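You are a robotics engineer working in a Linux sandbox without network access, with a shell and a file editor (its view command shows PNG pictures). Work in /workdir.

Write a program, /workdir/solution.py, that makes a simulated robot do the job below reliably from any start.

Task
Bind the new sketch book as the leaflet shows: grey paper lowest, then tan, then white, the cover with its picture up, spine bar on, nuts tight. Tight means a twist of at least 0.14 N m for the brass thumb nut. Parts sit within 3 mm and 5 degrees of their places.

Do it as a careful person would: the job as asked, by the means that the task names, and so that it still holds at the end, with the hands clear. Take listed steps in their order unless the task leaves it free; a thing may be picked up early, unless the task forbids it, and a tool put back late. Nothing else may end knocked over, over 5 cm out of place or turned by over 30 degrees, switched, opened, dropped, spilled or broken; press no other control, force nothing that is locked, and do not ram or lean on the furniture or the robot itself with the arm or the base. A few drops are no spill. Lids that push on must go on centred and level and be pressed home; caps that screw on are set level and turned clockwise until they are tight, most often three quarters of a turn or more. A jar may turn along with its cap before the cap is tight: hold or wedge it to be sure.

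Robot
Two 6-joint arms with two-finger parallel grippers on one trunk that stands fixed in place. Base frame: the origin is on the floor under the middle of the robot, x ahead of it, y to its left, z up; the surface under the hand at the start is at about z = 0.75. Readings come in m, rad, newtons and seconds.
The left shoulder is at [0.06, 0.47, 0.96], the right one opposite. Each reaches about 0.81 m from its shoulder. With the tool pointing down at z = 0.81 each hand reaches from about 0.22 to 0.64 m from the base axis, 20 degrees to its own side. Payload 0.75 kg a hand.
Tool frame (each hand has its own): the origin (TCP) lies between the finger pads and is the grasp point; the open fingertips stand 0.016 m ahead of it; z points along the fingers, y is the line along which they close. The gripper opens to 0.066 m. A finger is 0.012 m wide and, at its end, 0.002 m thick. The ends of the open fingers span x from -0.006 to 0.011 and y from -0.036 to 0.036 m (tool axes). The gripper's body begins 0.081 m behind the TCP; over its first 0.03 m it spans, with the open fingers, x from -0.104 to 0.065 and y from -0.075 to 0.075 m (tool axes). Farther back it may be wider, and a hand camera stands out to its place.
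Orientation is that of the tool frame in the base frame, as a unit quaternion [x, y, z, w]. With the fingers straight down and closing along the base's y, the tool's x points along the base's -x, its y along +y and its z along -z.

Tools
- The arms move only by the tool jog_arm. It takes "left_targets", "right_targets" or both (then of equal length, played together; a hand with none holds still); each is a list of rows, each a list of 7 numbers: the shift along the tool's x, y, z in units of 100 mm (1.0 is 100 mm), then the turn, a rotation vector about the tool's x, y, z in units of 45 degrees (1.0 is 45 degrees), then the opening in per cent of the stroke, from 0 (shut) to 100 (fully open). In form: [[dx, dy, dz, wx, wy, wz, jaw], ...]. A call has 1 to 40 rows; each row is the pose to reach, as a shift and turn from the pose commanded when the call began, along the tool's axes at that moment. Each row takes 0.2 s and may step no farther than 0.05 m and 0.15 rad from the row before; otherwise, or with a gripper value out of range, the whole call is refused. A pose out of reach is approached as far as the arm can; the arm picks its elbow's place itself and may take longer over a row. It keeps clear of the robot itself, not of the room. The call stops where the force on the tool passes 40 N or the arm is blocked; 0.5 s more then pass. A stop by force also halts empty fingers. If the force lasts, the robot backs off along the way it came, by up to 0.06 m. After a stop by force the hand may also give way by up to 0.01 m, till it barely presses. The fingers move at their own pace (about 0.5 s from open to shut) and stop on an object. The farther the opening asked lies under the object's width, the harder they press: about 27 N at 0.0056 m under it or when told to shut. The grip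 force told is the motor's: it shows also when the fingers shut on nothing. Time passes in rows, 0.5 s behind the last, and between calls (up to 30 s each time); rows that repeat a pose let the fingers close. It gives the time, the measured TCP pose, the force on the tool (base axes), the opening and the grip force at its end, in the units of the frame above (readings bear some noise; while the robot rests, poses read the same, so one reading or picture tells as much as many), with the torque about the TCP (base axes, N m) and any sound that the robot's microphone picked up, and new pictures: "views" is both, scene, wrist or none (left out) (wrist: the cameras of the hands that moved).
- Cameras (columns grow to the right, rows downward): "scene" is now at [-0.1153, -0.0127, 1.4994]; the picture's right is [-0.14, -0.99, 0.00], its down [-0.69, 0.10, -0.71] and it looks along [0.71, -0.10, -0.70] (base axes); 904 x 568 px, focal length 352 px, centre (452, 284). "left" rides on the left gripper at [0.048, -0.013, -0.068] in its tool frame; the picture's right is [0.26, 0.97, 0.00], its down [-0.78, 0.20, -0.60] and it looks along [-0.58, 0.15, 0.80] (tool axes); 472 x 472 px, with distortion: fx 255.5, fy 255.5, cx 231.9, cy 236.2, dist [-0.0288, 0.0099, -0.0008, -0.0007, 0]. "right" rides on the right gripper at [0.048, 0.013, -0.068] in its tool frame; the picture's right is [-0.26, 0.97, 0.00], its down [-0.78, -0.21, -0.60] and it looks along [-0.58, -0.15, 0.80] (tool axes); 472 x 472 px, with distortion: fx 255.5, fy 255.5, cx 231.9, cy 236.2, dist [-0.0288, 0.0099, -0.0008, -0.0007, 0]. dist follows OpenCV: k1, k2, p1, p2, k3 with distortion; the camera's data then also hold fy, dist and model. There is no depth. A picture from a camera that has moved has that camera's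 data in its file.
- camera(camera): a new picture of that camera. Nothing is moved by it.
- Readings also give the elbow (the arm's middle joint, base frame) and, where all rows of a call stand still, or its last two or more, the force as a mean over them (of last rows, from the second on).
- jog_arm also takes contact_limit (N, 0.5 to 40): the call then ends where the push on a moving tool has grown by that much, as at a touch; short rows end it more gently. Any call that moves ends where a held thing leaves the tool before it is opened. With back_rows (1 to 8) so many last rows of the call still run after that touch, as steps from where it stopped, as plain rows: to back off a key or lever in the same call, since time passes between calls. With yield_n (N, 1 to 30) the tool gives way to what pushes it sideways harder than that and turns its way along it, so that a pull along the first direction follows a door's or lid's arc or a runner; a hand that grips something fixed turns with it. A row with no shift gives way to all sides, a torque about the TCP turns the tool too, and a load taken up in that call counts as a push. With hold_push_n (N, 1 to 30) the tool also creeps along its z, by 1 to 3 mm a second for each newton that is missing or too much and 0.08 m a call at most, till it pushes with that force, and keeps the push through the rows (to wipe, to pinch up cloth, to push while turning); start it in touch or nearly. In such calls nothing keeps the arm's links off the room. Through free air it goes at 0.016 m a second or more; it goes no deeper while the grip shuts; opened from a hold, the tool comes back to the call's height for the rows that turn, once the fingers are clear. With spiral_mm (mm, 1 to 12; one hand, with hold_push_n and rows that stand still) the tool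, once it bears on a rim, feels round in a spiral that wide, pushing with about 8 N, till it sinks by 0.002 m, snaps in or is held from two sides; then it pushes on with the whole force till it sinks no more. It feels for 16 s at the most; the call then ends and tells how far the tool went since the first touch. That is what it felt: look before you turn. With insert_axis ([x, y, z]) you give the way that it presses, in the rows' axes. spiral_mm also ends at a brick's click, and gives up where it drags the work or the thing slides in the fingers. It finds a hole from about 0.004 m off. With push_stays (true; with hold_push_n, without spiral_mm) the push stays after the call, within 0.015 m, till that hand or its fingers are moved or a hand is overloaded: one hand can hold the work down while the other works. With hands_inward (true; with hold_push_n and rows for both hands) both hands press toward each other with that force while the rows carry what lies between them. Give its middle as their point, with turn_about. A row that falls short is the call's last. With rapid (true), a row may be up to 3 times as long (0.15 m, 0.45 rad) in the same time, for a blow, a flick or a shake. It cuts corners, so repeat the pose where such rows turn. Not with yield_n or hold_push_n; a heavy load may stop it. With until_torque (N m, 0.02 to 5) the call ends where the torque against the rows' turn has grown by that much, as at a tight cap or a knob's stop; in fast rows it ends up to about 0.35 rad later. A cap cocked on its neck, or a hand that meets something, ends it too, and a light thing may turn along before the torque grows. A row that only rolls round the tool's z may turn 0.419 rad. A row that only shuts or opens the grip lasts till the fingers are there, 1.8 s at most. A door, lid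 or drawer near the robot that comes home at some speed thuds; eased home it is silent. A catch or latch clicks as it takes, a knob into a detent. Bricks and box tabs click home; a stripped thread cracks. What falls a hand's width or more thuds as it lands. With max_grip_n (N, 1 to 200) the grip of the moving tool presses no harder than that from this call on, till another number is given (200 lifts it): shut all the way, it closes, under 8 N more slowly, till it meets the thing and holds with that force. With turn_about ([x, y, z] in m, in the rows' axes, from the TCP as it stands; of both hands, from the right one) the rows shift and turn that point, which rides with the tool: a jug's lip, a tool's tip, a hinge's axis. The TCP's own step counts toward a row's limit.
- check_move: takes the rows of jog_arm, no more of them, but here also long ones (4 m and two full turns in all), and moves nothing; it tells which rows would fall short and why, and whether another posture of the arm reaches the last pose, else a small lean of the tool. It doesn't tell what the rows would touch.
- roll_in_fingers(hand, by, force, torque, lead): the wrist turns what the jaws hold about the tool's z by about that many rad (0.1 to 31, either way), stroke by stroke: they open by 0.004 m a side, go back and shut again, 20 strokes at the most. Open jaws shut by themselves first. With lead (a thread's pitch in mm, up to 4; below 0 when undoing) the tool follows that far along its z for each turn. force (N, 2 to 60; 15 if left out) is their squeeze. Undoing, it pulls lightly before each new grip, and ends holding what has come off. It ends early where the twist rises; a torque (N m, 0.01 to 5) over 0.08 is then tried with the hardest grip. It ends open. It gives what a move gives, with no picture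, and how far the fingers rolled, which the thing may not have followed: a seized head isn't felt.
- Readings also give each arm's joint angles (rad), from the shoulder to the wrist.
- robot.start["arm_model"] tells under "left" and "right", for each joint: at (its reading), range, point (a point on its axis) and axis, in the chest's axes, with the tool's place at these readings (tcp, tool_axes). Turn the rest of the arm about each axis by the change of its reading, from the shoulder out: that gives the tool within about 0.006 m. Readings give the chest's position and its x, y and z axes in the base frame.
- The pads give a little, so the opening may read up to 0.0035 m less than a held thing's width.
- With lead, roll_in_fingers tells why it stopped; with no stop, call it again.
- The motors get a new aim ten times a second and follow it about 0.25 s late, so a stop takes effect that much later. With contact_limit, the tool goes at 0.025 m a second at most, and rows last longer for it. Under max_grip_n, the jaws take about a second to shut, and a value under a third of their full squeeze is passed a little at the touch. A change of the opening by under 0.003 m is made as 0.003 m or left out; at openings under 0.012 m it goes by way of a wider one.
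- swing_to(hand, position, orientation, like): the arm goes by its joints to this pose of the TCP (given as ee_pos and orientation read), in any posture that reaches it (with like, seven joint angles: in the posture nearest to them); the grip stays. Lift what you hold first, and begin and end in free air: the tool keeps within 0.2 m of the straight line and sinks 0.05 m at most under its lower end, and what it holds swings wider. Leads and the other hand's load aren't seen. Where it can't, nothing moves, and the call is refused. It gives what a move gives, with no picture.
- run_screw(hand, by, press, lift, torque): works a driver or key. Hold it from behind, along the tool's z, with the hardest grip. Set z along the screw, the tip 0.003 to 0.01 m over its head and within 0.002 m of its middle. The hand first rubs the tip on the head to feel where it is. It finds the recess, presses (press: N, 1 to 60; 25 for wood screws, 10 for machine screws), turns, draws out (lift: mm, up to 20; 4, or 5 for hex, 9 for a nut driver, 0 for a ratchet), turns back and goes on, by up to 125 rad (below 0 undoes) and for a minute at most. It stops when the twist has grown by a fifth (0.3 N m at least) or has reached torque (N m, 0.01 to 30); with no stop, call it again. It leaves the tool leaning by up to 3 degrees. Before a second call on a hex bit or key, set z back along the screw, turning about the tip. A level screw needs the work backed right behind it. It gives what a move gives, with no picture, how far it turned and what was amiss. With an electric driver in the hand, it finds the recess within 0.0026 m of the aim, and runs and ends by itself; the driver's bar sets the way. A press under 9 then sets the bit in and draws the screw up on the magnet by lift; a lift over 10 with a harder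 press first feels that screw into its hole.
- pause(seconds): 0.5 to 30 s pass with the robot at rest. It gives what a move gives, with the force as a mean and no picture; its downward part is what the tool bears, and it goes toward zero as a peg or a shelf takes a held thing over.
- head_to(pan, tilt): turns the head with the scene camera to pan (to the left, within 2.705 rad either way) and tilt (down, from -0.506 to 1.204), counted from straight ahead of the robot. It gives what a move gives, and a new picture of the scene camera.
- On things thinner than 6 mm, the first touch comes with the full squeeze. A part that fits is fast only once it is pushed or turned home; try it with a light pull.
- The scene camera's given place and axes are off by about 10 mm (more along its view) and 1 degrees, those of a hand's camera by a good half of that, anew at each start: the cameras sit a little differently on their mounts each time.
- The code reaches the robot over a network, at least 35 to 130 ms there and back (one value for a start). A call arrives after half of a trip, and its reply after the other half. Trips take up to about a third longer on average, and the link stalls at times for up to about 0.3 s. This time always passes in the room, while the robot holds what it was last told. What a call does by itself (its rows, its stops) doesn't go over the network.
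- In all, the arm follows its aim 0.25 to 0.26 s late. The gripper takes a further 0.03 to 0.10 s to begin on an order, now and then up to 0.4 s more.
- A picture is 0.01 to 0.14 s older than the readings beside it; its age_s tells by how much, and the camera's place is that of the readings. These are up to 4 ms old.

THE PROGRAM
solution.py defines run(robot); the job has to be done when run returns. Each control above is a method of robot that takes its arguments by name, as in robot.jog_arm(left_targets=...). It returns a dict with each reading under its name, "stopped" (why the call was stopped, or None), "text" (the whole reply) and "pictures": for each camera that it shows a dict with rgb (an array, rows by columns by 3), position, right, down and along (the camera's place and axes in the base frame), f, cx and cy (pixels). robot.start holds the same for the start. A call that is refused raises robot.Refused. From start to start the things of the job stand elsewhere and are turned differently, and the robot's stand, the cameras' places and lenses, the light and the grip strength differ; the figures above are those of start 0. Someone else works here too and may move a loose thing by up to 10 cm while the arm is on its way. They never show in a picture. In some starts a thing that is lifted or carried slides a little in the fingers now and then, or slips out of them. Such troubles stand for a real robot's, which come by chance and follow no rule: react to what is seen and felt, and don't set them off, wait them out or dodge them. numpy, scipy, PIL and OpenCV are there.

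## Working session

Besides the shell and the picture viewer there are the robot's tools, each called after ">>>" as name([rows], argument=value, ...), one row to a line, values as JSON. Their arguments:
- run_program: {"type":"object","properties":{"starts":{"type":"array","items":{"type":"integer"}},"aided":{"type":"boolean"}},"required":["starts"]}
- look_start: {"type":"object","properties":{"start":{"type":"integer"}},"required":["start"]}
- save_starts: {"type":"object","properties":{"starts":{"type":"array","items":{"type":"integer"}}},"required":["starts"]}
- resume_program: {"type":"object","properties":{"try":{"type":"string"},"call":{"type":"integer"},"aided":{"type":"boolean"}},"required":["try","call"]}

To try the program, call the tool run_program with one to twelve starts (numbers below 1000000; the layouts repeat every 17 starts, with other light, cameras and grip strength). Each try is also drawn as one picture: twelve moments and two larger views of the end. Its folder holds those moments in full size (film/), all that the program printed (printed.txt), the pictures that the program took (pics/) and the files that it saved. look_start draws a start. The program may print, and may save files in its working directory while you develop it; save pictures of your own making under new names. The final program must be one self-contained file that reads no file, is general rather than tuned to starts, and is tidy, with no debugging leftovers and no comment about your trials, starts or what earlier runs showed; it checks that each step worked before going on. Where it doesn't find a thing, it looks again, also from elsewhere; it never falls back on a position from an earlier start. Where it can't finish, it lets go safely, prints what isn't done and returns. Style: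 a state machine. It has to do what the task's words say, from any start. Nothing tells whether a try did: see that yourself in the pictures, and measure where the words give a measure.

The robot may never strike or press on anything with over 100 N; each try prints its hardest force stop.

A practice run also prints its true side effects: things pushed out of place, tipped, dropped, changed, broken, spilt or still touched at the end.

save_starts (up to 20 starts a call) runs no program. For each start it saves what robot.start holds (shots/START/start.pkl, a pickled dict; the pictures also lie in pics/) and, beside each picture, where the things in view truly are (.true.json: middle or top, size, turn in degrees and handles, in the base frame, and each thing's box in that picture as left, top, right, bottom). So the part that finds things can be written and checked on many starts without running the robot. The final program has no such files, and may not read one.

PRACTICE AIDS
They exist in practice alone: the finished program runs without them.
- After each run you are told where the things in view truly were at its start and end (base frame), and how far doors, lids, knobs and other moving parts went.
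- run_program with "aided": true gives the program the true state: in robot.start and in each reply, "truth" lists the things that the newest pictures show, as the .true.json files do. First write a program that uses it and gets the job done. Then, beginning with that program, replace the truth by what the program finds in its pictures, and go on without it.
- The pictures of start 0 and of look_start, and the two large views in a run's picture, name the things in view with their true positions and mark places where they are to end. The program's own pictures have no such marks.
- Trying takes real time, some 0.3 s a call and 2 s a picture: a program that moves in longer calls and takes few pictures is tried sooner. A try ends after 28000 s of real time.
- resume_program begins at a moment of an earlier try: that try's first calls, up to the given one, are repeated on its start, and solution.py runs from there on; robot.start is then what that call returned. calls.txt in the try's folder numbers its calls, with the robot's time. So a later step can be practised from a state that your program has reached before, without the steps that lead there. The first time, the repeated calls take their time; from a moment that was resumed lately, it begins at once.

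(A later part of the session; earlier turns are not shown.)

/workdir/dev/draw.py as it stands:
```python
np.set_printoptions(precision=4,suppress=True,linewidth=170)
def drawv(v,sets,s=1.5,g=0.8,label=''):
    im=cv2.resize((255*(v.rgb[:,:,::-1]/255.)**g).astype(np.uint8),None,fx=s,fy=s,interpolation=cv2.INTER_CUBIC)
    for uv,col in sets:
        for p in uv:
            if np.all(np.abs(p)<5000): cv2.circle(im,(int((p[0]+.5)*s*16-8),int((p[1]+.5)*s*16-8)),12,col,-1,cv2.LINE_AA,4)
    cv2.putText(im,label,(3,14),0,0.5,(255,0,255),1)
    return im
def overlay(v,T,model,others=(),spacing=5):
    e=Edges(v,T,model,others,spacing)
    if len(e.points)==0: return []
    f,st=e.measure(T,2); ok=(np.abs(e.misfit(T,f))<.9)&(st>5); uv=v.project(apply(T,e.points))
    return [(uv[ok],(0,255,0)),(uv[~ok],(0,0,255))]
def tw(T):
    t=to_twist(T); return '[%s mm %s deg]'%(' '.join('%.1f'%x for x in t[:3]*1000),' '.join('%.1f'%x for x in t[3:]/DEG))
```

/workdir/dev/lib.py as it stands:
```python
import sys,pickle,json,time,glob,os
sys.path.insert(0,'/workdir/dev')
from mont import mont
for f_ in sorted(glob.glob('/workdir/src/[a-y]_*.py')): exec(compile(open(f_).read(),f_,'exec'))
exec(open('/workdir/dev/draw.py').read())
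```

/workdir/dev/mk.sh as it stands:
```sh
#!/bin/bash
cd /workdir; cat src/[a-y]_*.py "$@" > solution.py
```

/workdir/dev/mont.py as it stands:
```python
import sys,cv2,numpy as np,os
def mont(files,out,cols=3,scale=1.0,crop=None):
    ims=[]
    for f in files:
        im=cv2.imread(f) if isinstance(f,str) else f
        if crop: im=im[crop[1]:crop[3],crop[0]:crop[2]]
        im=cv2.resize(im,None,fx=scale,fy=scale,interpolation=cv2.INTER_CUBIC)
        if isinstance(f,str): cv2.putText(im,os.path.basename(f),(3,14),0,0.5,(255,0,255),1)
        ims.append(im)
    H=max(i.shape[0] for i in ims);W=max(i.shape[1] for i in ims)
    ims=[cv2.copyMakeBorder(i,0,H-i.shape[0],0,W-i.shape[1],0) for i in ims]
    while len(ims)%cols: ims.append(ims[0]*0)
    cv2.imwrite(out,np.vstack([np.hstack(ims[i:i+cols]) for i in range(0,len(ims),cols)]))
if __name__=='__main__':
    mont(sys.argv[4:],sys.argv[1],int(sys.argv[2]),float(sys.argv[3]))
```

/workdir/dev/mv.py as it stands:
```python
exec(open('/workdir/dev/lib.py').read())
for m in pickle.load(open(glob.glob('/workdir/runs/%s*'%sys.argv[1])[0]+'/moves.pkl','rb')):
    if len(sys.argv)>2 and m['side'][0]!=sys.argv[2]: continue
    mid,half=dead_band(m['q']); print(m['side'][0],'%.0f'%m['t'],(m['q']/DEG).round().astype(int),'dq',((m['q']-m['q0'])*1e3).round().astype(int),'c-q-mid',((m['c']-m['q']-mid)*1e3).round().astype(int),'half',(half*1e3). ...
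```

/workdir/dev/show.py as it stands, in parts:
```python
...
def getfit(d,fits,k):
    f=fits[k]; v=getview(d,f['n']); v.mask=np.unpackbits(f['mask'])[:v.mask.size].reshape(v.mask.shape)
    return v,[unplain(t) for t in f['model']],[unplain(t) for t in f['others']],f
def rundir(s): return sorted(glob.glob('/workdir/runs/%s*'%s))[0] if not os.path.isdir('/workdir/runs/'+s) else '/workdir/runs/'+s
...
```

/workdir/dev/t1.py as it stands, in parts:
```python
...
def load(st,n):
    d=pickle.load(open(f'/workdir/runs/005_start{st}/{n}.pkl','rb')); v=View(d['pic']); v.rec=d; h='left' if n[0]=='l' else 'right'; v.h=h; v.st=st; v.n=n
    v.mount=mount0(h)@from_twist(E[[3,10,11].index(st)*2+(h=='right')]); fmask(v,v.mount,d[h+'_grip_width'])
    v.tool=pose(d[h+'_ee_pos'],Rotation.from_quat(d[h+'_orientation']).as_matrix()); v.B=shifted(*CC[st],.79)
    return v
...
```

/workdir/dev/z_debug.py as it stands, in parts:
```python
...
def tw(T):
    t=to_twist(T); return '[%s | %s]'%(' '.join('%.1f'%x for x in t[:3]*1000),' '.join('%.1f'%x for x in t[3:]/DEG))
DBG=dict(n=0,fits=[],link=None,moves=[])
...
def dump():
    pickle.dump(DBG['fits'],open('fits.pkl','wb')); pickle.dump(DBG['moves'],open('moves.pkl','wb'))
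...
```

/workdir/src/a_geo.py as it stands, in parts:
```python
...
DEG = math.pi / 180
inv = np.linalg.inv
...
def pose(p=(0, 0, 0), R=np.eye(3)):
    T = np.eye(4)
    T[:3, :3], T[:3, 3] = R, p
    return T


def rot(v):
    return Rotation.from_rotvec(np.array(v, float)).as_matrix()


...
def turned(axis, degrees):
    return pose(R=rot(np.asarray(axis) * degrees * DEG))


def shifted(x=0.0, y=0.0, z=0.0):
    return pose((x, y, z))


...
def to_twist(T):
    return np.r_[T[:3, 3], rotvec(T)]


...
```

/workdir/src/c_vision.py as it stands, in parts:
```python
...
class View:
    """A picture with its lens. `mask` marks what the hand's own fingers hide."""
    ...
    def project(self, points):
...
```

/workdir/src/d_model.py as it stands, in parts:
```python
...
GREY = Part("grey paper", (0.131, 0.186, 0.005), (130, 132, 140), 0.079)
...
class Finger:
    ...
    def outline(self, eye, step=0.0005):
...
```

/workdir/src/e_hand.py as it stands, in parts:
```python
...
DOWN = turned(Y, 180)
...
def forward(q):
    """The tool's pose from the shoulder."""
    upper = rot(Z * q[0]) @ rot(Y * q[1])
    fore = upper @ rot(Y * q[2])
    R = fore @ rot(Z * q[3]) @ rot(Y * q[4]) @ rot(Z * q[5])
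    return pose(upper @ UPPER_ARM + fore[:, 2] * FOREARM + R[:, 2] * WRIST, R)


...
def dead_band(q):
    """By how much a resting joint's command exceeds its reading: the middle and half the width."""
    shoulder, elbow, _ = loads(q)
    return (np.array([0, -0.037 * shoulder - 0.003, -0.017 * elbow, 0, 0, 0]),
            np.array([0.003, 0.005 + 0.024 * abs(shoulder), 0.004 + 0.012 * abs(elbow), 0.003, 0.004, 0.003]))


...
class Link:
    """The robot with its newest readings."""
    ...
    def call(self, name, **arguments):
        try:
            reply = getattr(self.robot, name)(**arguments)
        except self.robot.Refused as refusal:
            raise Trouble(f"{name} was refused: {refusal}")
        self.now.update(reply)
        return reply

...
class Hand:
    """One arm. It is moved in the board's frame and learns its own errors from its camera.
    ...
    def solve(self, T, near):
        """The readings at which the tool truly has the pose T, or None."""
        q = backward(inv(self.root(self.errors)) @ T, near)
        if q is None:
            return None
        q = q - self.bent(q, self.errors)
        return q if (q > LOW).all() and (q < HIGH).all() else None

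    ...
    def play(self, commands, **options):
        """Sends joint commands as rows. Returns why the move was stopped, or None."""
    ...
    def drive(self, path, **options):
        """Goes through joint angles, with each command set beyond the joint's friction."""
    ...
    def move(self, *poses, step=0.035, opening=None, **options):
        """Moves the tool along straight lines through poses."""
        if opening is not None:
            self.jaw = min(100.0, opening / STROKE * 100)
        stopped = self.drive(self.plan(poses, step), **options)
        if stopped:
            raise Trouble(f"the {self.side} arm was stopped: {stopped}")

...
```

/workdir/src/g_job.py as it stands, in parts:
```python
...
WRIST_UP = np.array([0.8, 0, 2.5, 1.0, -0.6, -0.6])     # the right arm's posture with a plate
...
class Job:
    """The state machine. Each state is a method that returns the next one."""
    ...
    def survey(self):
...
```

View /workdir/v/a.png

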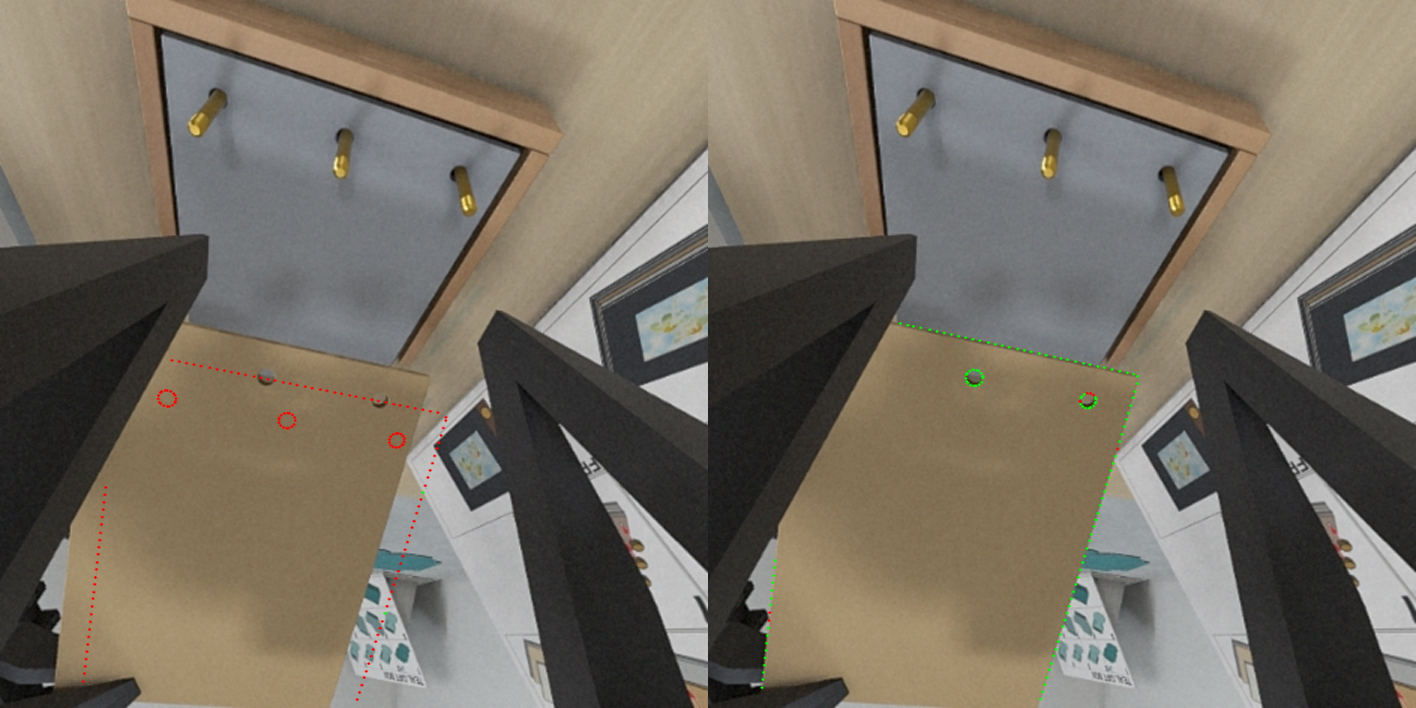

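```bash
cd /workdir && cat > dev/t6.py <<'E'
import sys; sys.argv=['x']
exec(open('/workdir/dev/show.py').read().split("if __name__")[0])
d=rundir('009'); fits=pickle.load(open(d+'/fits.pkl','rb'))
ims=[]
for k in (13,30):
    v,m,o,f=getfit(d,fits,k)
    fs=[s for s in o if isinstance(s,Finger)]
    pts=np.vstack([s.outline(None)[0] for s in fs])
    ims.append(drawv(v,[(v.project(pts),(0,255,255))],1.5))
for k in (9,26):
    v,m,o,f=getfit(d,fits,k)
    ims.append(drawv(v,overlay(v,f['place'],m,o),1.5))
mont(ims,'/workdir/v/a.png',2)
E
python dev/t6.py; python dev/mv.py 009 r | tail -22
```

```text
r 52 [ 63  38 109  47 -59  47] dq [  21  312  -16 -377 -297  837] c-q-mid [ 6 12 -6  3 -5  5] half [19  7]
r 54 [ 65  47 102  47 -63  54] dq [  33  150 -124    0  -71  121] c-q-mid [  5  16 -11   6   1  -2] half [20  6]
r 55 [ 65  47 101  47 -63  54] dq [-3 11 -7 -1  1  0] c-q-mid [  1  17 -14   7   8   1] half [20  6]
r 56 [ 65  47 101  47 -63  54] dq [ 3  3 -8  5  4  0] c-q-mid [ 5 16 -9  2  6  1] half [20  6]
r 57 [ 65  47 101  47 -63  54] dq [-1 -3  8 -2 -2  1] c-q-mid [ -1 -21   3  -2  -4   2] half [20  6]
r 58 [ 65  47 101  47 -63  54] dq [-2  0 -3 -2 -5 -1] c-q-mid [  1  19 -14  -4   1   3] half [20  6]
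r 59 [ 65  47 101  46 -63  54] dq [  0   1  -2 -10   5   1] c-q-mid [  6  18 -12   4   7   2] half [20  6]
r 60 [ 65  47 101  47 -63  54] dq [ 2  0 -2  2  2  0] c-q-mid [  6  18 -10  14   5  -5] half [20  6]
r 61 [ 65  47 101  47 -62  54] dq [ 1  2 -1 15  7 -7] c-q-mid [ 5 16  7  4 -2  2] half [20  6]
r 63 [ 65  49 100  47 -63  54] dq [ -1  19  -9  -8 -12   9] c-q-mid [-2 17 -6 -8 -6 12] half [20  6]
r 64 [ 65  49 100  46 -63  55] dq [ -4   2   5 -14   0  11] c-q-mid [  2 -25  11   0  -7   9] half [20  6]
r 66 [ 65  49 101  46 -63  56] dq [ 0 -2  2 -2 -2  8] c-q-mid [  2 -23   9   2  -5   1] half [20  6]
r 68 [ 70  47 105  50 -67  56] dq [ 86 -35  75  71 -65   2] c-q-mid [  8 -22   8  10  -1  -1] half [19  6]
r 70 [ 71  16 105  67 -51 -20] dq [   29  -532    -5   301   271 -1326] c-q-mid [  5 -16 -12   6   1 -10] half [17  8]
r 72 [ 55 -19 136 100 -48 -80] dq [ -281  -618   539   572    63 -1042] c-q-mid [  8 -19  12  15  -8 -17] half [11  8]
r 74 [ 56  -7 145  81 -47 -51] dq [   6  211  167 -335    7  509] c-q-mid [ 10  18   6   4 -10  -6] half [11  7]
r 75 [ 47   2 140  70 -44 -45] dq [-142  156  -80 -189   64  105] c-q-mid [  1  17 -11   1   7   6] half [13  7]
r 76 [ 47   2 140  70 -43 -45] dq [-1  7 -9  6 11  5] c-q-mid [ 2 12 -5  1  3  5] half [13  7]
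r 78 [ 47   2 140  70 -43 -44] dq [-2  0 -1 -6  0  7] c-q-mid [ 4 12 -4  7  3 -2] half [13  7]
r 79 [ 47  -5 138  80 -41 -58] dq [   5 -116  -40  178   38 -241] c-q-mid [  3 -23  -6  -2   4  -3] half [12  7]
r 81 [  47  -20  115  118  -48 -111] dq [  -3 -267 -402  665 -132 -923] c-q-mid [  2 -11  -5  -3   1   6] half [11  8]
r 86 [ 62  20 110  68 -42   0] dq [ 254  699  -85 -879  111 1941] c-q-mid [  3  17   8  -6 -10   7] half [18  7]
```

View /workdir/v/a.png

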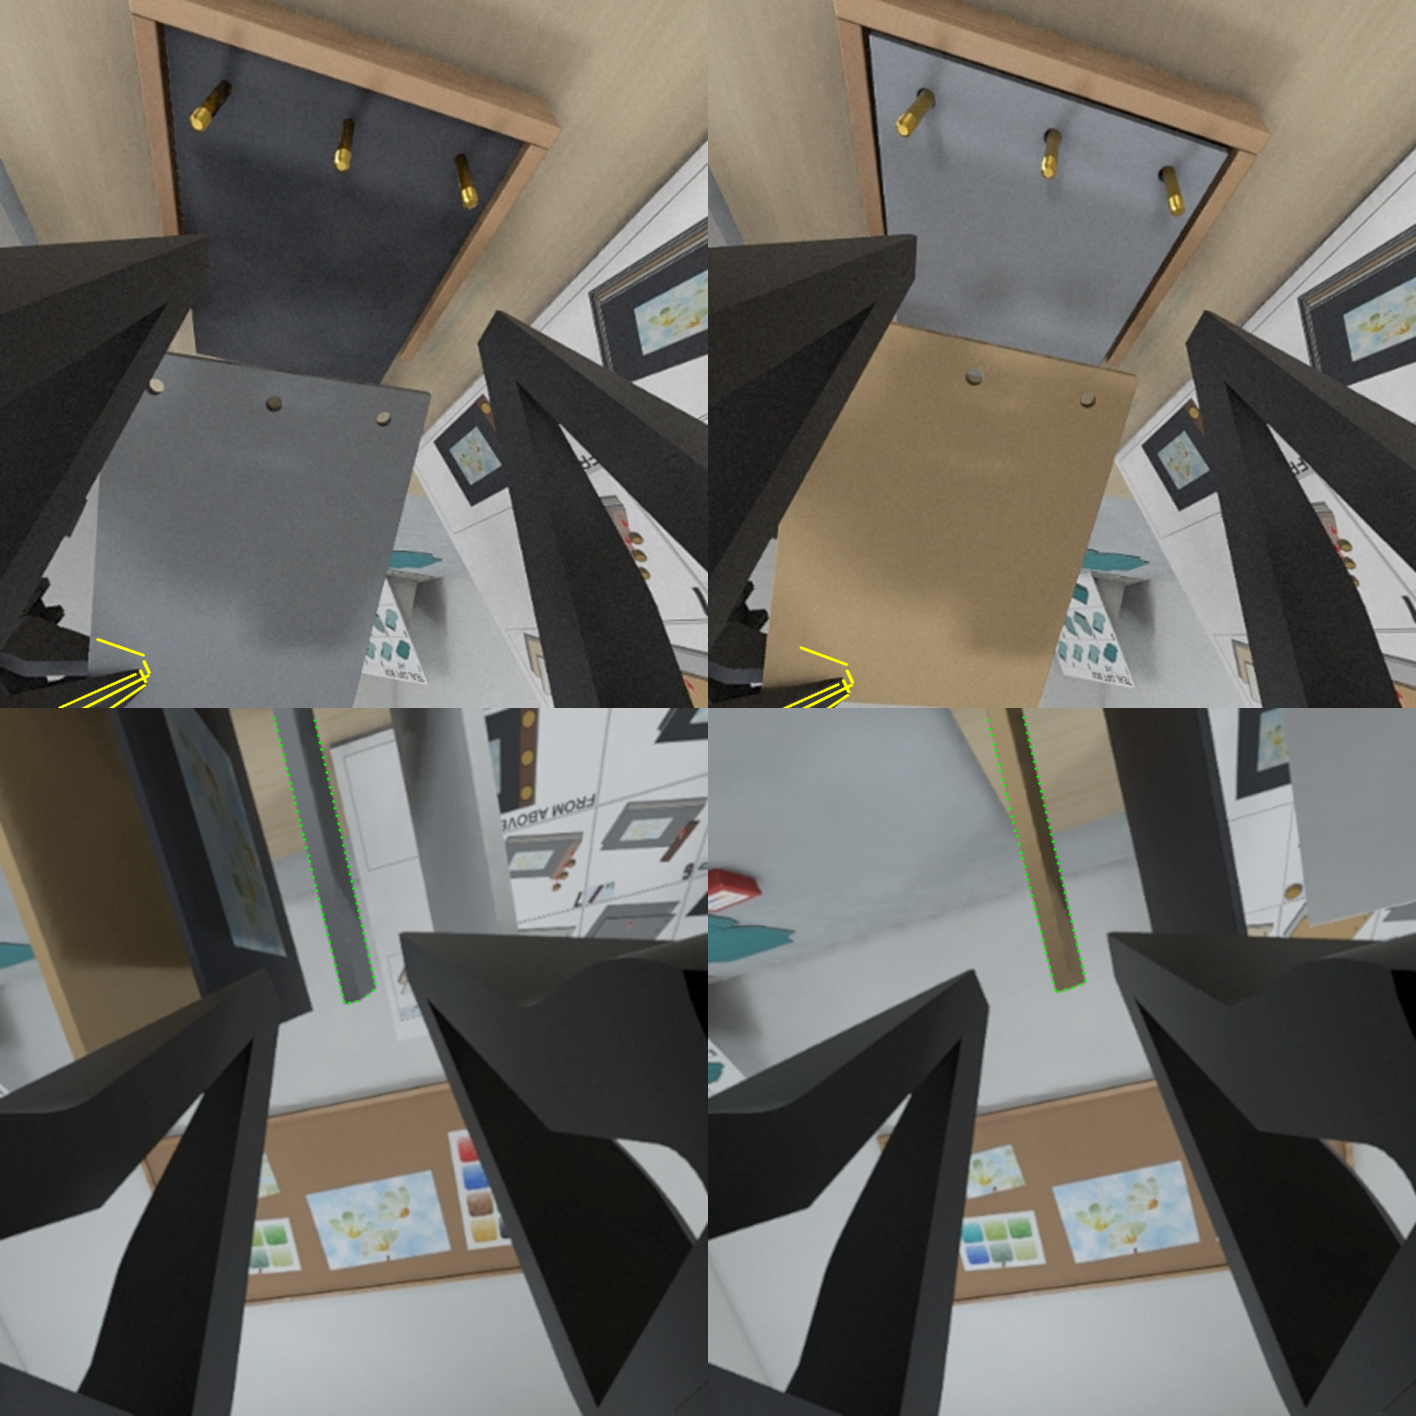

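View /workdir/runs/009_start3/film.png

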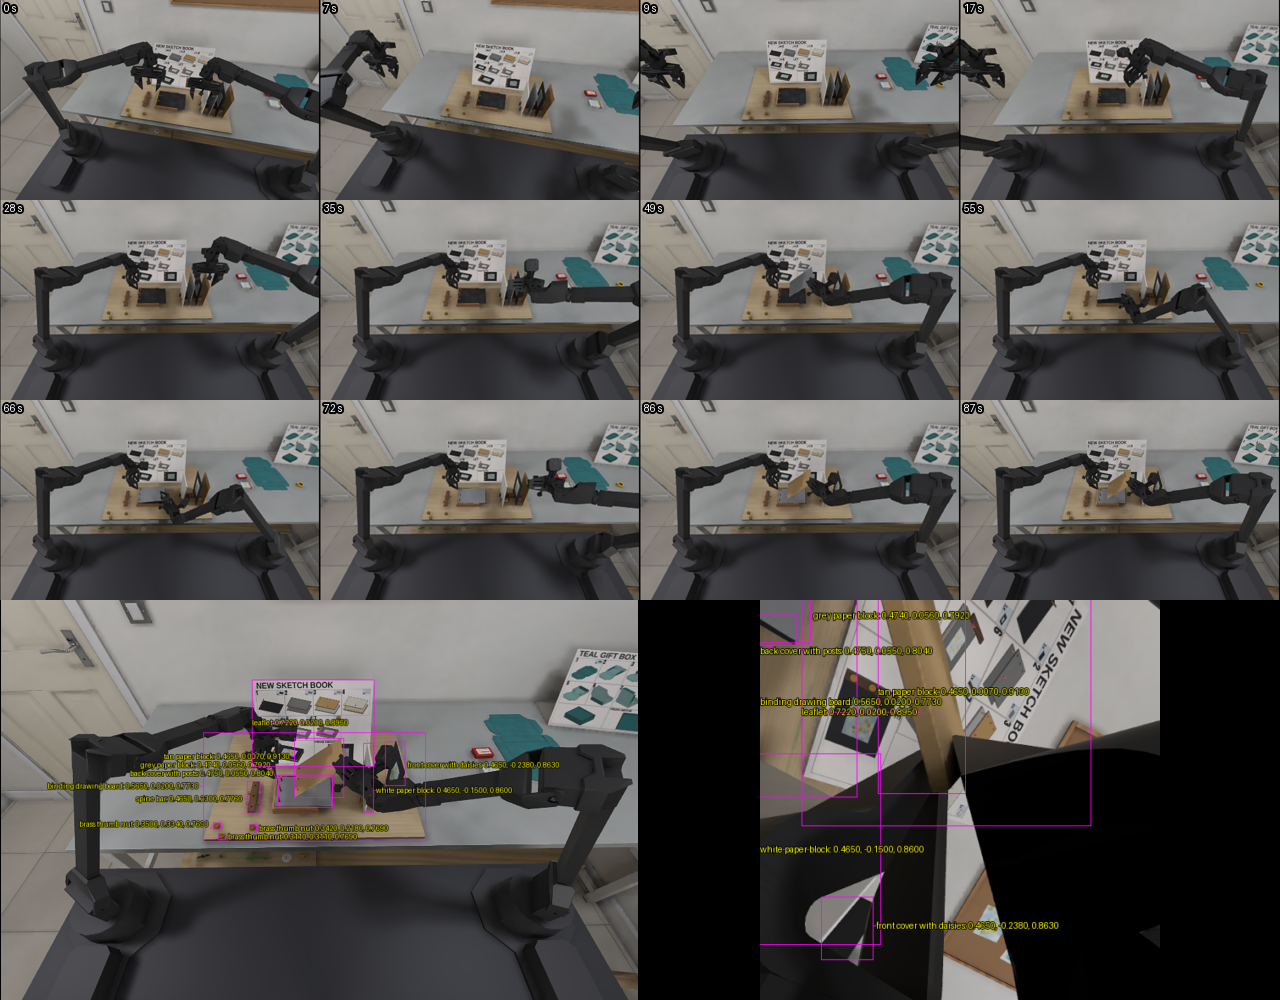

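```bash
cd /workdir && cat > dev/e4.py <<'E'
def run(robot):
    job=Job(robot); DBG['link']=job.link; DBG['verbose']=False
    job.survey()
    log=[]
    job.left.move(shifted(0.0,0.10,0.12)@turned(Z,-40)@DOWN)
    r=job.right
    part=GREY; width,length,thickness=part.size
    way = rot(Z * -65 * DEG) @ Y
    hold = pose((0.020 - width / 2, 0.035 - part.hole_y - length / 2, thickness / 2), np.c_[np.cross(Z, way), Z, way])
    before=job.rack[part.name]@hold@shifted(z=-0.07)
    r.drive([r.solve(shifted(z=0.2)@before,WRIST_UP)])
    r.move(shifted(-0.05,0.0,0.12)@turned(X,-30)@hold)
    for h in (job.right,job.left):
        c=h.command.copy()
        for d in [30,3,3,3]+[-5]*14+[5]*14+[-40,3,3,3,3,3,3,3,3,3,3,3,3,3,3,3,3,3]:
            c=c+d*1e-3
            h.play([c]); row=[h.side,c.copy(),[(job.link.now['time_s'],h.angles)]]
            for s in (0.5,1.0):
                job.link.call('pause',seconds=s); row[2].append((job.link.now['time_s'],h.angles))
            log.append(row)
    pickle.dump(log,open('log.pkl','wb')); dump()
E
dev/mk.sh dev/z_debug.py dev/e4.py
```

```text
(no output)
```

>>> run_program(starts=[5])

```text
start 5: the program ran to its end; ended at 386 s after 321 calls; force stops 0; side effects: none; picture: runs/010_start5/film.png
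truly, at the start (base frame, m): back cover with posts middle [0.475, 0.055, 0.804], turned -90.0 degrees; grey paper block middle [0.465, -0.195, 0.86], turned 166.0 degrees; tan paper block middle [0.465, -0.285, 0.86], turned 138.0 degrees; white paper block middle [0.465, -0.15, 0.86], turned 147.0 degrees; front cover with daisies middle [0.465, -0.238, 0.863], turned 90.0 degrees; spine bar middle [0.465, 0.23, 0.776], turned -90.0 degrees; brass thumb nut middle [0.463, 0.436, 0.756], turned -9.0 degrees; brass thumb nut middle [0.321, 0.406, 0.756], turned -98.0 degrees; brass thumb nut middle [0.635, 0.312, 0.769], turned 170.0 degrees; daisy card set middle [0.59, -0.657, 0.759], turned -93.0 degrees; binding drawing board middle [0.565, 0.02, 0.773], turned -90.0 degrees; red paint tin middle [0.69, -0.657, 0.76], turned -87.0 degrees
truly, at the end (base frame, m): back cover with posts middle [0.475, 0.055, 0.804], turned -90.0 degrees; grey paper block middle [0.465, -0.195, 0.86], turned 166.0 degrees; tan paper block middle [0.465, -0.285, 0.86], turned 138.0 degrees; white paper block middle [0.465, -0.15, 0.86], turned 147.0 degrees; front cover with daisies middle [0.465, -0.238, 0.863], turned 90.0 degrees; spine bar middle [0.465, 0.23, 0.776], turned -90.0 degrees; brass thumb nut middle [0.463, 0.436, 0.756], turned -9.0 degrees; brass thumb nut middle [0.321, 0.406, 0.756], turned -98.0 degrees; binding drawing board middle [0.565, 0.02, 0.773], turned -90.0 degrees; leaflet middle [0.722, 0.02, 0.895], turned -90.0 degrees
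```

```bash
cd /workdir && cat > dev/t7.py <<'E'
exec(open('/workdir/dev/lib.py').read())
log=pickle.load(open('/workdir/runs/010_start5/log.pkl','rb'))
for side in('right','left'):
    L=[r for r in log if r[0]==side]; q0=L[0][2][-1][1]; print(side,(q0/DEG).round(),'mid',(dead_band(q0)[0]*1000).round(),'half',(dead_band(q0)[1]*1000).round())
    c0=L[0][1]
    for s,c,qs in L:
        print('%4d |'%round((c-c0)[0]*1000),' | '.join(' '.join('%3d'%round((q[j]-q0[j])*1000) for t,q in qs) for j in range(6)))
    print('c-q at 0',((c0-q0)*1000).round())
E
python dev/t7.py
```

```text
right [ 69.  22. 120.  66. -52.  27.] mid [  0. -21.  -4.   0.   0.   0.] half [ 3. 17.  7.  3.  4.  3.]
   0 |  -1  -1   0 |  -2   0   0 |  -2   0   0 |  -5   0   0 |  -4   0   0 |   0   0   0
   3 |   0   0   2 |   1   1   1 |   0   1   1 |   2   4   4 |   8   8   8 |   0   0   0
   6 |   6   7   7 |   8   8   8 |   3   3   3 |   5  16  16 |  10  10  10 |   9   2   2
   9 |   9  11  11 |  10  10  10 |   3   3   3 |  18  18  18 |  12  12  12 |  -2  -2  -2
   4 |   9   9   9 |  10  10  10 |   3   3   3 |  14  11  12 |  12  12  12 |   0   2  -2
  -1 |   4   2   2 |  10  10  10 |   1   0   0 |  12  12  12 |  12  12  12 |  -7  -7  -9
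  -6 |  -1  -1  -3 |  10  10  10 |  -2  -6  -6 |   5   0   0 |  10   7   7 | -12 -12 -12
 -11 |  -5  -5  -5 |  10  10  10 | -13 -14 -16 |   5   5   5 |   3   3   3 | -24 -26 -26
 -16 | -10 -10 -10 |  10   8   8 | -16 -16 -18 |  -9 -10 -10 |  -2  -2  -2 | -21 -21 -21
 -21 | -15 -15 -15 |   8   8   8 | -18 -20 -21 | -12 -12 -12 |  -9  -9  -9 | -24 -24 -24
 -26 | -21 -21 -22 |   7   7   7 | -21 -21 -23 | -19 -19 -19 |  -9 -11 -11 | -29 -29 -29
 -31 | -26 -26 -26 |   3   3   1 | -28 -30 -30 | -19 -19 -19 | -14 -14 -14 | -36 -36 -36
 -36 | -29 -31 -31 |   1   0   0 | -32 -34 -35 | -23 -24 -24 | -26 -26 -28 | -36 -38 -38
 -41 | -36 -36 -36 |  -9  -9 -11 | -37 -37 -39 | -28 -30 -30 | -28 -28 -28 | -52 -52 -52
 -46 | -38 -40 -40 | -12 -14 -14 | -42 -44 -44 | -30 -30 -30 | -32 -32 -32 | -59 -59 -59
 -51 | -43 -45 -45 | -16 -16 -18 | -46 -47 -49 | -38 -40 -40 | -42 -44 -42 | -57 -57 -57
 -56 | -50 -50 -52 | -26 -26 -26 | -49 -49 -51 | -45 -47 -47 | -42 -42 -42 | -59 -59 -59
 -61 | -54 -54 -54 | -28 -28 -28 | -56 -58 -58 | -49 -50 -50 | -54 -56 -56 | -66 -64 -64
 -56 | -54 -54 -54 | -28 -30 -30 | -58 -60 -60 | -42 -42 -42 | -56 -54 -54 | -64 -64 -66
 -51 | -50 -50 -50 | -30 -30 -30 | -60 -58 -58 | -42 -42 -42 | -53 -53 -53 | -63 -61 -61
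 -46 | -45 -45 -45 | -30 -30 -30 | -54 -54 -54 | -40 -40 -40 | -47 -44 -44 | -56 -56 -56
 -41 | -42 -42 -42 | -30 -30 -30 | -53 -53 -51 | -33 -31 -31 | -32 -32 -30 | -54 -56 -56
 -36 | -38 -38 -38 | -30 -30 -30 | -44 -44 -42 | -31 -31 -31 | -30 -30 -30 | -45 -45 -45
 -31 | -31 -31 -31 | -30 -30 -28 | -39 -39 -39 | -28 -26 -26 | -26 -26 -25 | -38 -38 -38
 -26 | -26 -26 -26 | -23 -23 -23 | -35 -34 -32 | -24 -24 -24 | -23 -21 -21 | -33 -33 -33
 -21 | -19 -19 -19 | -16 -16 -16 | -32 -30 -30 | -10 -12 -12 | -18 -14 -13 | -31 -29 -29
 -16 | -14 -14 -14 | -11  -9  -9 | -28 -27 -27 |  -7  -7  -7 | -13 -13 -13 | -26 -26 -26
 -11 | -12 -12 -12 |  -9  -9  -9 | -20 -18 -18 | -10  -9  -9 |  -6  -6  -6 | -14 -15 -15
  -6 |  -8  -7  -7 |  -7  -5  -5 | -11 -11  -9 |  -7  -7  -7 |   0   0   1 | -12 -10 -10
  -1 |  -3  -3  -3 |   1   1   1 |  -9  -9  -9 |   4   4   4 |   1   3   3 |  -9  -9  -9
   4 |   2   2   2 |   3   5   5 |  -2  -2   0 |   5   5   5 |   7   7   7 |  -5  -2  -2
   9 |   7   7   7 |   8  10  10 |   1   1   3 |  11  11  11 |  12  12  12 |   0   0   0
 -31 | -24 -26 -26 |   1   1   0 | -27 -28 -30 | -17 -21 -21 | -16 -19 -21 | -38 -38 -38
 -28 | -26 -26 -26 |   0   0   0 | -30 -30 -32 | -21 -21 -19 | -21 -21 -21 | -38 -38 -38
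 -25 | -22 -22 -21 |  -2  -2  -2 | -32 -32 -32 |  -9  -7  -7 | -21 -21 -21 | -40 -42 -42
 -22 | -21 -21 -21 |  -2  -2  -2 | -28 -28 -28 |  -9  -9 -10 | -19 -19 -19 | -35 -35 -35
 -19 | -19 -17 -17 |  -4  -4  -4 | -27 -27 -27 |  -7  -5  -5 | -11 -11  -9 | -33 -35 -35
 -16 | -14 -14 -14 |  -4  -4  -4 | -27 -27 -25 |  -3  -5  -5 |  -9  -9 -11 | -28 -28 -28
 -13 | -14 -14 -14 |  -4  -4  -4 | -20 -18 -18 |  -7  -7  -7 |  -6  -6  -6 | -17 -17 -17
 -10 | -10  -8  -8 |  -4  -4  -2 | -18 -18 -18 |  -2   2   2 |   0   0   0 | -19 -22 -22
  -7 |  -5  -5  -5 |  -2  -2  -2 | -18 -16 -16 |  12   5   5 |   0   0   0 | -24 -21 -21
  -4 |  -5  -5  -5 |  -2  -2  -2 | -13 -11 -11 |  -2  -2  -2 |   3   3   3 | -10 -10 -10
  -1 |  -1  -1  -1 |   3   3   3 |  -9  -9  -9 |   5   5   5 |   3   3   3 |  -9  -9  -9
   2 |  -1  -1   0 |   5   5   5 |  -4  -2  -2 |  -2  -2  -2 |   5   7   7 |   5   4   4
   5 |   6   6   6 |  10  10  10 |  -2   0   0 |   9   9   9 |   7   7   7 |   0   0   0
   8 |   6   6   7 |  12  12  12 |   1   1   1 |   5   5   5 |   8  10  10 |  11  11  11
  11 |  11  11  11 |  14  14  14 |   3   3   3 |  21  21  21 |  14  14  15 |   4   4   4
  14 |  14  14  14 |  17  17  17 |   5   7   7 |  21  21  21 |  15  15  15 |   5   7   7
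  17 |  16  16  18 |  21  22  22 |   8   8   8 |  23  23  23 |  26  26  26 |   7  12  12
  20 |  21  21  21 |  24  24  24 |   8  10  10 |  33  33  33 |  26  26  26 |   7   7   7
c-q at 0 [ 6. -5. -6.  7.  6. -6.]
left [-36.  41.  66.   6.  79.   4.] mid [  0. -27.  -5.   0.   0.   0.] half [ 3. 21.  7.  3.  4.  3.]
   0 |  -2   0   0 |   0   0   0 |  -5  -1   0 |  -2   0   0 |  -1   0   0 |   0   0   0
   3 |   1   1   1 |   7   7   7 |   0   0   0 |   3   5   5 |   4   4   6 |   2   2   2
   6 |   5   5   5 |   7   7   9 |   4   4   6 |   5   5   5 |   6   6   6 |   3   3   3
   9 |   5   5   5 |  12  12  12 |   7   9   9 |   9   9   9 |   6   6   7 |   3   3   3
   4 |   5   5   3 |  14  16  16 |   6   4   2 |   9   9   9 |  11  13  13 |   3   3   3
  -1 |   0  -2  -2 |  16  16  16 |   2   2   2 |   3   3   3 |   2   2   2 |   0   0  -2
  -6 |  -6  -7  -7 |  16  16  16 |   0  -1  -1 |   0   0   0 |   2   2   2 |  -4  -4  -4
 -11 | -11 -13 -13 |  16  16  16 |  -3  -3  -5 |  -7  -9  -9 |  -3  -3  -3 | -14 -14 -14
 -16 | -18 -18 -18 |  16  16  16 |  -7  -8  -8 |  -9 -12 -12 |  -8  -8 -10 | -19 -19 -19
 -21 | -21 -21 -21 |  16  14  14 |  -8 -10 -10 | -19 -19 -19 | -17 -17 -19 | -19 -19 -19
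 -26 | -25 -25 -26 |  14  14  12 | -15 -17 -19 | -26 -26 -26 | -19 -19 -19 | -21 -21 -28
 -31 | -30 -32 -32 |  12  12  10 | -22 -24 -26 | -26 -26 -26 | -21 -21 -21 | -32 -32 -32
 -36 | -37 -37 -37 |   9   9   7 | -26 -28 -29 | -31 -31 -31 | -29 -29 -29 | -35 -35 -35
 -41 | -40 -40 -40 |   3   2   2 | -29 -29 -31 | -37 -37 -37 | -33 -33 -35 | -39 -39 -39
 -46 | -46 -46 -46 |  -2  -4  -4 | -31 -33 -34 | -42 -44 -44 | -38 -38 -38 | -49 -49 -49
 -51 | -49 -51 -51 |  -7  -9  -9 | -36 -38 -38 | -49 -49 -49 | -43 -45 -47 | -51 -51 -53
 -56 | -56 -56 -56 | -12 -12 -14 | -40 -41 -43 | -52 -52 -54 | -49 -49 -50 | -54 -54 -54
 -61 | -61 -61 -61 | -14 -14 -16 | -54 -55 -55 | -58 -58 -58 | -49 -50 -50 | -58 -58 -58
 -56 | -60 -60 -60 | -16 -18 -18 | -57 -55 -57 | -58 -58 -58 | -50 -50 -50 | -58 -58 -58
 -51 | -54 -54 -54 | -18 -19 -19 | -50 -50 -48 | -56 -56 -56 | -50 -50 -50 | -54 -54 -54
 -46 | -51 -49 -49 | -19 -19 -21 | -43 -41 -40 | -49 -47 -47 | -50 -50 -50 | -53 -53 -53
 -41 | -47 -46 -46 | -21 -21 -21 | -40 -40 -38 | -38 -38 -38 | -45 -45 -45 | -53 -53 -53
 -36 | -40 -40 -40 | -21 -21 -21 | -34 -31 -31 | -35 -35 -33 | -40 -40 -40 | -39 -39 -39
 -31 | -35 -35 -35 | -21 -21 -21 | -28 -28 -26 | -30 -30 -30 | -38 -36 -36 | -37 -37 -37
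 -26 | -32 -32 -32 | -21 -21 -21 | -26 -26 -24 | -24 -24 -24 | -26 -26 -26 | -33 -33 -33
 -21 | -26 -25 -25 | -19 -19 -18 | -21 -21 -19 | -19 -19 -19 | -22 -22 -22 | -30 -30 -30
 -16 | -21 -19 -19 | -18 -16 -16 | -12 -12 -10 | -14 -14 -14 | -22 -21 -21 | -26 -19 -19
 -11 | -14 -14 -13 |  -9  -9  -9 | -10  -8  -8 | -14 -14 -14 | -14 -14 -12 | -14 -14 -12
  -6 |  -9  -9  -9 |  -7  -7  -5 |  -3  -3  -1 |  -7  -5  -5 | -12  -8  -8 | -12 -12 -12
  -1 |  -4  -4  -2 |   0   2   2 |  -1  -1  -1 |  -5  -5  -5 |   2   2   2 |  -5  -5  -5
   4 |   0   0   1 |   7   7   9 |   2   2   2 |   2   2   2 |   4   6   6 |   2   2   0
   9 |   5   7   7 |   9  10  10 |   9  11  13 |   7   7   9 |   7   7   7 |   2   2   2
 -31 | -28 -28 -30 |  12  12  10 | -21 -26 -28 | -30 -30 -30 | -22 -22 -22 | -25 -26 -26
 -28 | -30 -30 -30 |  10   9   9 | -26 -26 -24 | -26 -26 -26 | -26 -26 -28 | -26 -26 -26
 -25 | -30 -30 -28 |   9   9   9 | -24 -26 -26 | -26 -26 -26 | -21 -21 -21 | -26 -26 -26
 -22 | -26 -26 -26 |   7   7   7 | -26 -26 -24 | -24 -24 -24 | -21 -21 -21 | -26 -26 -26
 -19 | -23 -23 -23 |   7   7   7 | -24 -24 -22 | -19 -19 -19 | -19 -17 -17 | -25 -25 -25
 -16 | -21 -21 -21 |   5   5   5 | -17 -14 -14 | -17 -17 -17 | -17 -17 -17 | -25 -25 -25
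 -13 | -18 -18 -16 |   5   5   5 | -12 -12 -12 | -16 -14 -14 | -15 -12 -12 | -23 -16 -16
 -10 | -14 -14 -14 |   5   5   5 |  -7  -7  -7 | -12 -10 -10 | -12 -12 -12 | -14 -14 -14
  -7 | -11 -11 -11 |   5   5   5 |  -7  -7  -7 |  -7  -7  -7 |  -1  -1  -1 | -12 -12 -12
  -4 |  -7  -7  -7 |   5   7   7 |  -5  -5  -5 |  -3  -2  -2 |   0   2   2 | -11 -11 -11
  -1 |  -6  -4  -4 |   7   7   7 |  -5  -5  -5 |   0   2   2 |   2   2   2 |  -9  -9  -9
   2 |   0   0   0 |   7   7   9 |  -3  -1  -1 |   2   2   2 |   4   4   6 |  -5  -5  -5
   5 |   3   3   3 |   9   9   9 |   2   4   4 |   2   2   5 |   6   6   6 |   5   5   5
   8 |   3   3   3 |  14  16  16 |   4   4   6 |   9   9   9 |  11  11  11 |   5   5   5
  11 |   7   7   8 |  16  16  16 |   7   9   9 |   9   9   9 |  11  11  13 |   9   9   9
  14 |  10  10  10 |  17  17  19 |   9   9  11 |  14  14  14 |  18  18  18 |   9   9   9
  17 |  14  15  15 |  19  19  19 |  16  20  20 |  14  14  17 |  18  18  18 |  14  14  14
  20 |  17  19  19 |  19  19  21 |  21  23  23 |  17  17  17 |  18  18  18 |  17  17  17
c-q at 0 [-4. -7.  4.  2.  2. -4.]
```

```bash
cd /workdir && cat > dev/t8.py <<'E'
exec(open('/workdir/dev/lib.py').read())
for s in range(6):
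    st=pickle.load(open('/workdir/shots/%d/start.pkl'%s,'rb'))
    class R: start=st
    for side in('left','right'):
        h=Hand(Link(R),side); T=h.shoulder@forward(h.angles)
        v=View(st['pictures'][side])
        print(s,side,(h.angles/DEG).round(2),((T[:3,3]-st[side+'_ee_pos'])*1000).round(2),tw(inv(T@h.seat)@v.told))
print(st['left_joint angles'],st['left_ee_pos'],st['left_orientation'],st['pictures']['left']['position'],st['pictures']['left']['right'])
d='/workdir/runs/009_start3'
E
python dev/t8.py; cat runs/009_start3/pics/$(ls runs/009_start3/pics | grep json | tail -1)
```

```text
0 left [-53.57  25.21  66.98  -0.    88.69 -53.4 ] [ 0.36  0.41 -0.27] [-0.4 0.1 -0.2 mm -0.0 0.0 -0.1 deg]
0 right [18.39  9.91 83.31  0.11 87.38 18.28] [-0.1   0.23  0.03] [-0.0 0.5 0.2 mm -0.0 0.0 -0.0 deg]
1 left [-61.48  24.18  59.01  -0.11  97.8  -61.48] [ 0.24  0.34 -0.62] [0.3 0.1 -0.4 mm -0.1 -0.1 -0.1 deg]
1 right [59.82  9.51 74.2   0.17 96.89 59.59] [-0.39  0.29  0.32] [0.3 0.3 0.1 mm -0.1 -0.1 -0.0 deg]
2 left [-52.08  18.11  77.69  -0.    84.91 -52.02] [ 0.17 -0.1  -0.15] [0.0 -0.2 0.2 mm -0.0 0.0 -0.0 deg]
2 right [-43.37   2.41  86.69  -0.11  92.99 -43.37] [0.09 0.1  0.41] [-0.1 0.3 0.1 mm 0.0 0.1 0.0 deg]
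3 left [-50.48   9.28  81.3   -0.    89.9  -50.48] [ 0.33 -0.06  0.01] [-0.3 -0.0 -0.1 mm 0.0 -0.0 -0.0 deg]
3 right [53.   21.77 72.19 -0.11 86.8  53.  ] [-0.12 -0.23  0.28] [-0.1 -3.0 0.3 mm -0.0 -0.0 -0.0 deg]
4 left [-59.59   8.02  71.79  -0.   100.78 -59.47] [-0.04  0.09  0.02] [0.1 -0.4 -0.1 mm 0.1 0.0 -0.2 deg]
4 right [-41.31   2.29  92.42  -0.11  87.32 -41.31] [-0.49  0.1   0.27] [-0.4 0.2 -0.1 mm -0.1 -0.0 -0.1 deg]
5 left [-39.82   4.3   90.41  -0.    85.89 -39.71] [-0.18  0.44 -0.13] [0.0 -0.1 0.1 mm -0.0 -0.0 -0.1 deg]
5 right [-33.8    3.61 100.73  -0.11  77.92 -33.8 ] [-0.36  0.27 -0.37] [-0.3 0.5 -0.6 mm -0.2 -0.1 -0.1 deg]
[0.695, 0.075, 0.0, 1.578, 0.0, 1.499, 0.693] [0.3511, 0.227, 1.0304] [0.001, 1.0, 0.003, -0.003] [0.3038 0.2144 1.0984] [-0.2547  0.967   0.0077]
{"position": [0.4701, 0.2043, 0.9519], "right": [0.966, 0.2477, -0.074], "down": [0.2085, -0.5768, 0.7899], "along": [0.1529, -0.7784, -0.6089], "f": 255.5, "cx": 231.9, "cy": 236.2, "fy": 255.5, "dist": [-0.0288, 0.0099, -0.0008, -0.0007, 0], "model": "radial", "age_s": 0.047}
```

```bash
cd /workdir && cat > dev/t8.py <<'E'
exec(open('/workdir/dev/lib.py').read())
out={'left':[],'right':[]}
for s in range(17):
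    st=pickle.load(open('/workdir/shots/%d/start.pkl'%s,'rb'))
    class R: start=st
    for side in('left','right'):
        h=Hand(Link(R),side); q=h.angles; T=h.shoulder@forward(q)
        v=View(st['pictures'][side])
        E=pose(st[side+'_ee_pos'],Rotation.from_quat(st[side+'_orientation']).as_matrix())
        J=np.array([to_twist(inv(forward(q))@forward(q+1e-5*e))/1e-5 for e in np.eye(6)]).T
        W=np.diag([1/0.00006]*3+[1/0.0006]*3)
        dq=np.linalg.lstsq(np.vstack([W@J,np.eye(6)/0.0006]),np.r_[W@to_twist(inv(T)@E),np.zeros(6)],rcond=None)[0]
        T2=h.shoulder@forward(q+dq)
        out[side].append(np.r_[to_twist(inv(T@h.seat)@v.told),to_twist(inv(T2@h.seat)@v.told),dq]*1000)
for k,o in out.items():
    o=np.array(o); print(k); print(o.round(2)[:,6:]); print(o.mean(0).round(2)); print(o.std(0).round(2))
E
python dev/t8.py
```

```text
left
[[-0.18  0.23  0.28 -0.77  1.56 -0.85 -0.79 -0.53 -0.13 -0.61 -0.68 -0.89]
 [ 0.37 -0.01  0.32 -0.88 -0.41 -1.26 -0.77 -0.86 -0.74  0.1  -0.68 -0.51]
 [-0.1  -0.2   0.38 -0.89  0.55 -1.23 -0.17 -0.46  0.21 -0.01  0.51  0.41]
 [-0.39  0.13  0.1   0.13 -0.37 -0.68 -0.25 -0.42  0.59 -0.5   0.32 -0.13]
 [ 0.24 -0.45 -0.13  0.39  0.08 -1.65  0.31  0.12 -0.11 -0.63 -0.31 -0.9 ]
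 [ 0.36 -0.17  0.19  0.51  0.68 -0.43 -0.59  0.23 -0.77  0.14 -1.02 -0.3 ]
 [ 0.31 -0.09  0.03  0.48  1.21 -0.09 -0.74 -0.55  0.28 -0.08  0.06 -1.38]
 [ 0.05 -0.05 -0.    1.32 -0.48 -0.59 -0.32  0.68 -0.09  0.03 -0.72 -1.16]
 [-0.15  0.21  0.21  0.87  0.88 -0.28  0.81  0.54 -0.03  0.95  0.59 -0.63]
 [ 0.19 -0.39  0.   -2.03 -0.04  0.65  0.29 -0.83  0.32  0.08 -0.28 -0.81]
 [ 0.17 -0.31  0.17 -0.35  2.09 -1.15 -0.03 -1.03 -0.34  0.77 -0.47 -0.02]
 [ 0.28 -0.38  0.12  1.24  1.4  -0.62 -0.59  0.22  0.27  0.46  0.18 -0.81]
 [ 0.39  0.44  0.36 -0.63  0.48 -0.84  0.53  0.02  0.61 -0.08 -0.25  0.27]
 [ 0.05 -0.18  0.24 -0.67  1.31  0.68 -0.12 -0.43 -0.01  0.22  0.15 -0.04]
 [ 0.17  0.13  0.5  -3.17  1.2  -1.41 -0.95 -1.2   0.21 -0.33  0.39 -0.07]
 [-0.18 -0.03  0.18 -1.79  0.52 -1.71  0.91 -0.76 -0.65 -0.08 -0.99 -0.54]
 [-0.37 -0.05 -0.25 -0.58 -1.36 -0.24  1.69  0.58 -0.22  1.31 -1.18 -0.23]]
[ 0.06 -0.    0.06 -0.69  0.41 -1.28  0.07 -0.07  0.16 -0.4   0.55 -0.69 -0.05 -0.27 -0.03  0.1  -0.26 -0.45]
[0.25 0.32 0.3  1.35 1.13 1.09 0.25 0.24 0.18 1.16 0.87 0.68 0.7  0.57 0.41 0.51 0.55 0.48]
right
[[ 0.13  0.44  0.04 -0.03  1.05 -1.09 -0.48  0.04  0.03 -0.3  -0.16  0.72]
 [ 0.34  0.11 -0.43 -0.89 -0.64 -0.46 -0.94  0.35  0.53 -0.35 -0.03 -0.32]
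 [ 0.04  0.53 -0.19 -0.46  1.34 -0.19 -0.31  0.58  0.56 -0.03 -0.3  -0.19]
 [-0.35 -2.89  0.06  0.16 -0.98 -0.68  0.14  0.77 -0.3  -0.15 -0.67  0.14]
 [-0.38 -0.01 -0.56 -0.3  -0.95 -2.13  0.22  0.89 -0.33  0.79 -1.3   0.14]
 [-0.21  0.16 -0.47 -0.97 -0.47 -1.08 -0.24 -0.14 -1.11  0.34 -0.57  0.06]
 [-0.36 -0.24 -0.31  0.88 -0.27  0.27  0.1   0.32 -0.6   0.91 -1.83  0.  ]
 [-0.47  0.3  -0.37  1.24 -0.69 -0.75 -0.45  0.42 -0.32  0.47 -0.84  0.84]
 [ 0.25  0.27 -0.02  1.03  0.61  0.57  0.03  0.68  0.19  0.99 -1.03 -0.01]
 [-0.27 -1.69 -0.89 -1.2  -0.2  -0.58 -0.76 -0.29 -1.22  0.18 -0.81  0.63]
 [-0.68  0.2  -0.35 -0.27  1.37 -1.27 -0.65  1.05 -0.17 -1.23 -0.62 -0.29]
 [-0.21 -0.02 -0.32  0.99  0.65 -1.15 -0.78  0.12 -0.09 -0.08 -0.41 -0.4 ]
 [ 0.17  0.11 -0.22 -0.45  1.04 -1.24  1.25 -1.48 -0.12  0.12 -0.03  0.63]
 [-0.25  0.44 -0.21  0.07  0.11  2.3   0.53 -0.28 -0.31 -0.16 -0.39  0.29]
 [ 0.27  0.36 -0.02 -2.12  1.57  0.8   0.43 -0.14  0.2  -0.21 -0.05  0.21]
 [-0.04  0.35 -0.08 -1.    0.15 -1.09  0.7   0.88  0.11 -0.42 -0.2  -0.63]
 [-0.21  0.49  0.36 -0.55 -0.83 -0.72 -0.48 -0.73  0.51 -0.03  0.36  0.76]]
[-0.08  0.05 -0.07 -0.8   0.09 -0.24 -0.13 -0.06 -0.23 -0.23  0.17 -0.5  -0.1   0.18 -0.14  0.05 -0.52  0.15]
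[0.34 0.87 0.37 1.02 1.1  1.27 0.28 0.86 0.28 0.88 0.86 0.99 0.58 0.64 0.49 0.53 0.52 0.43]
```

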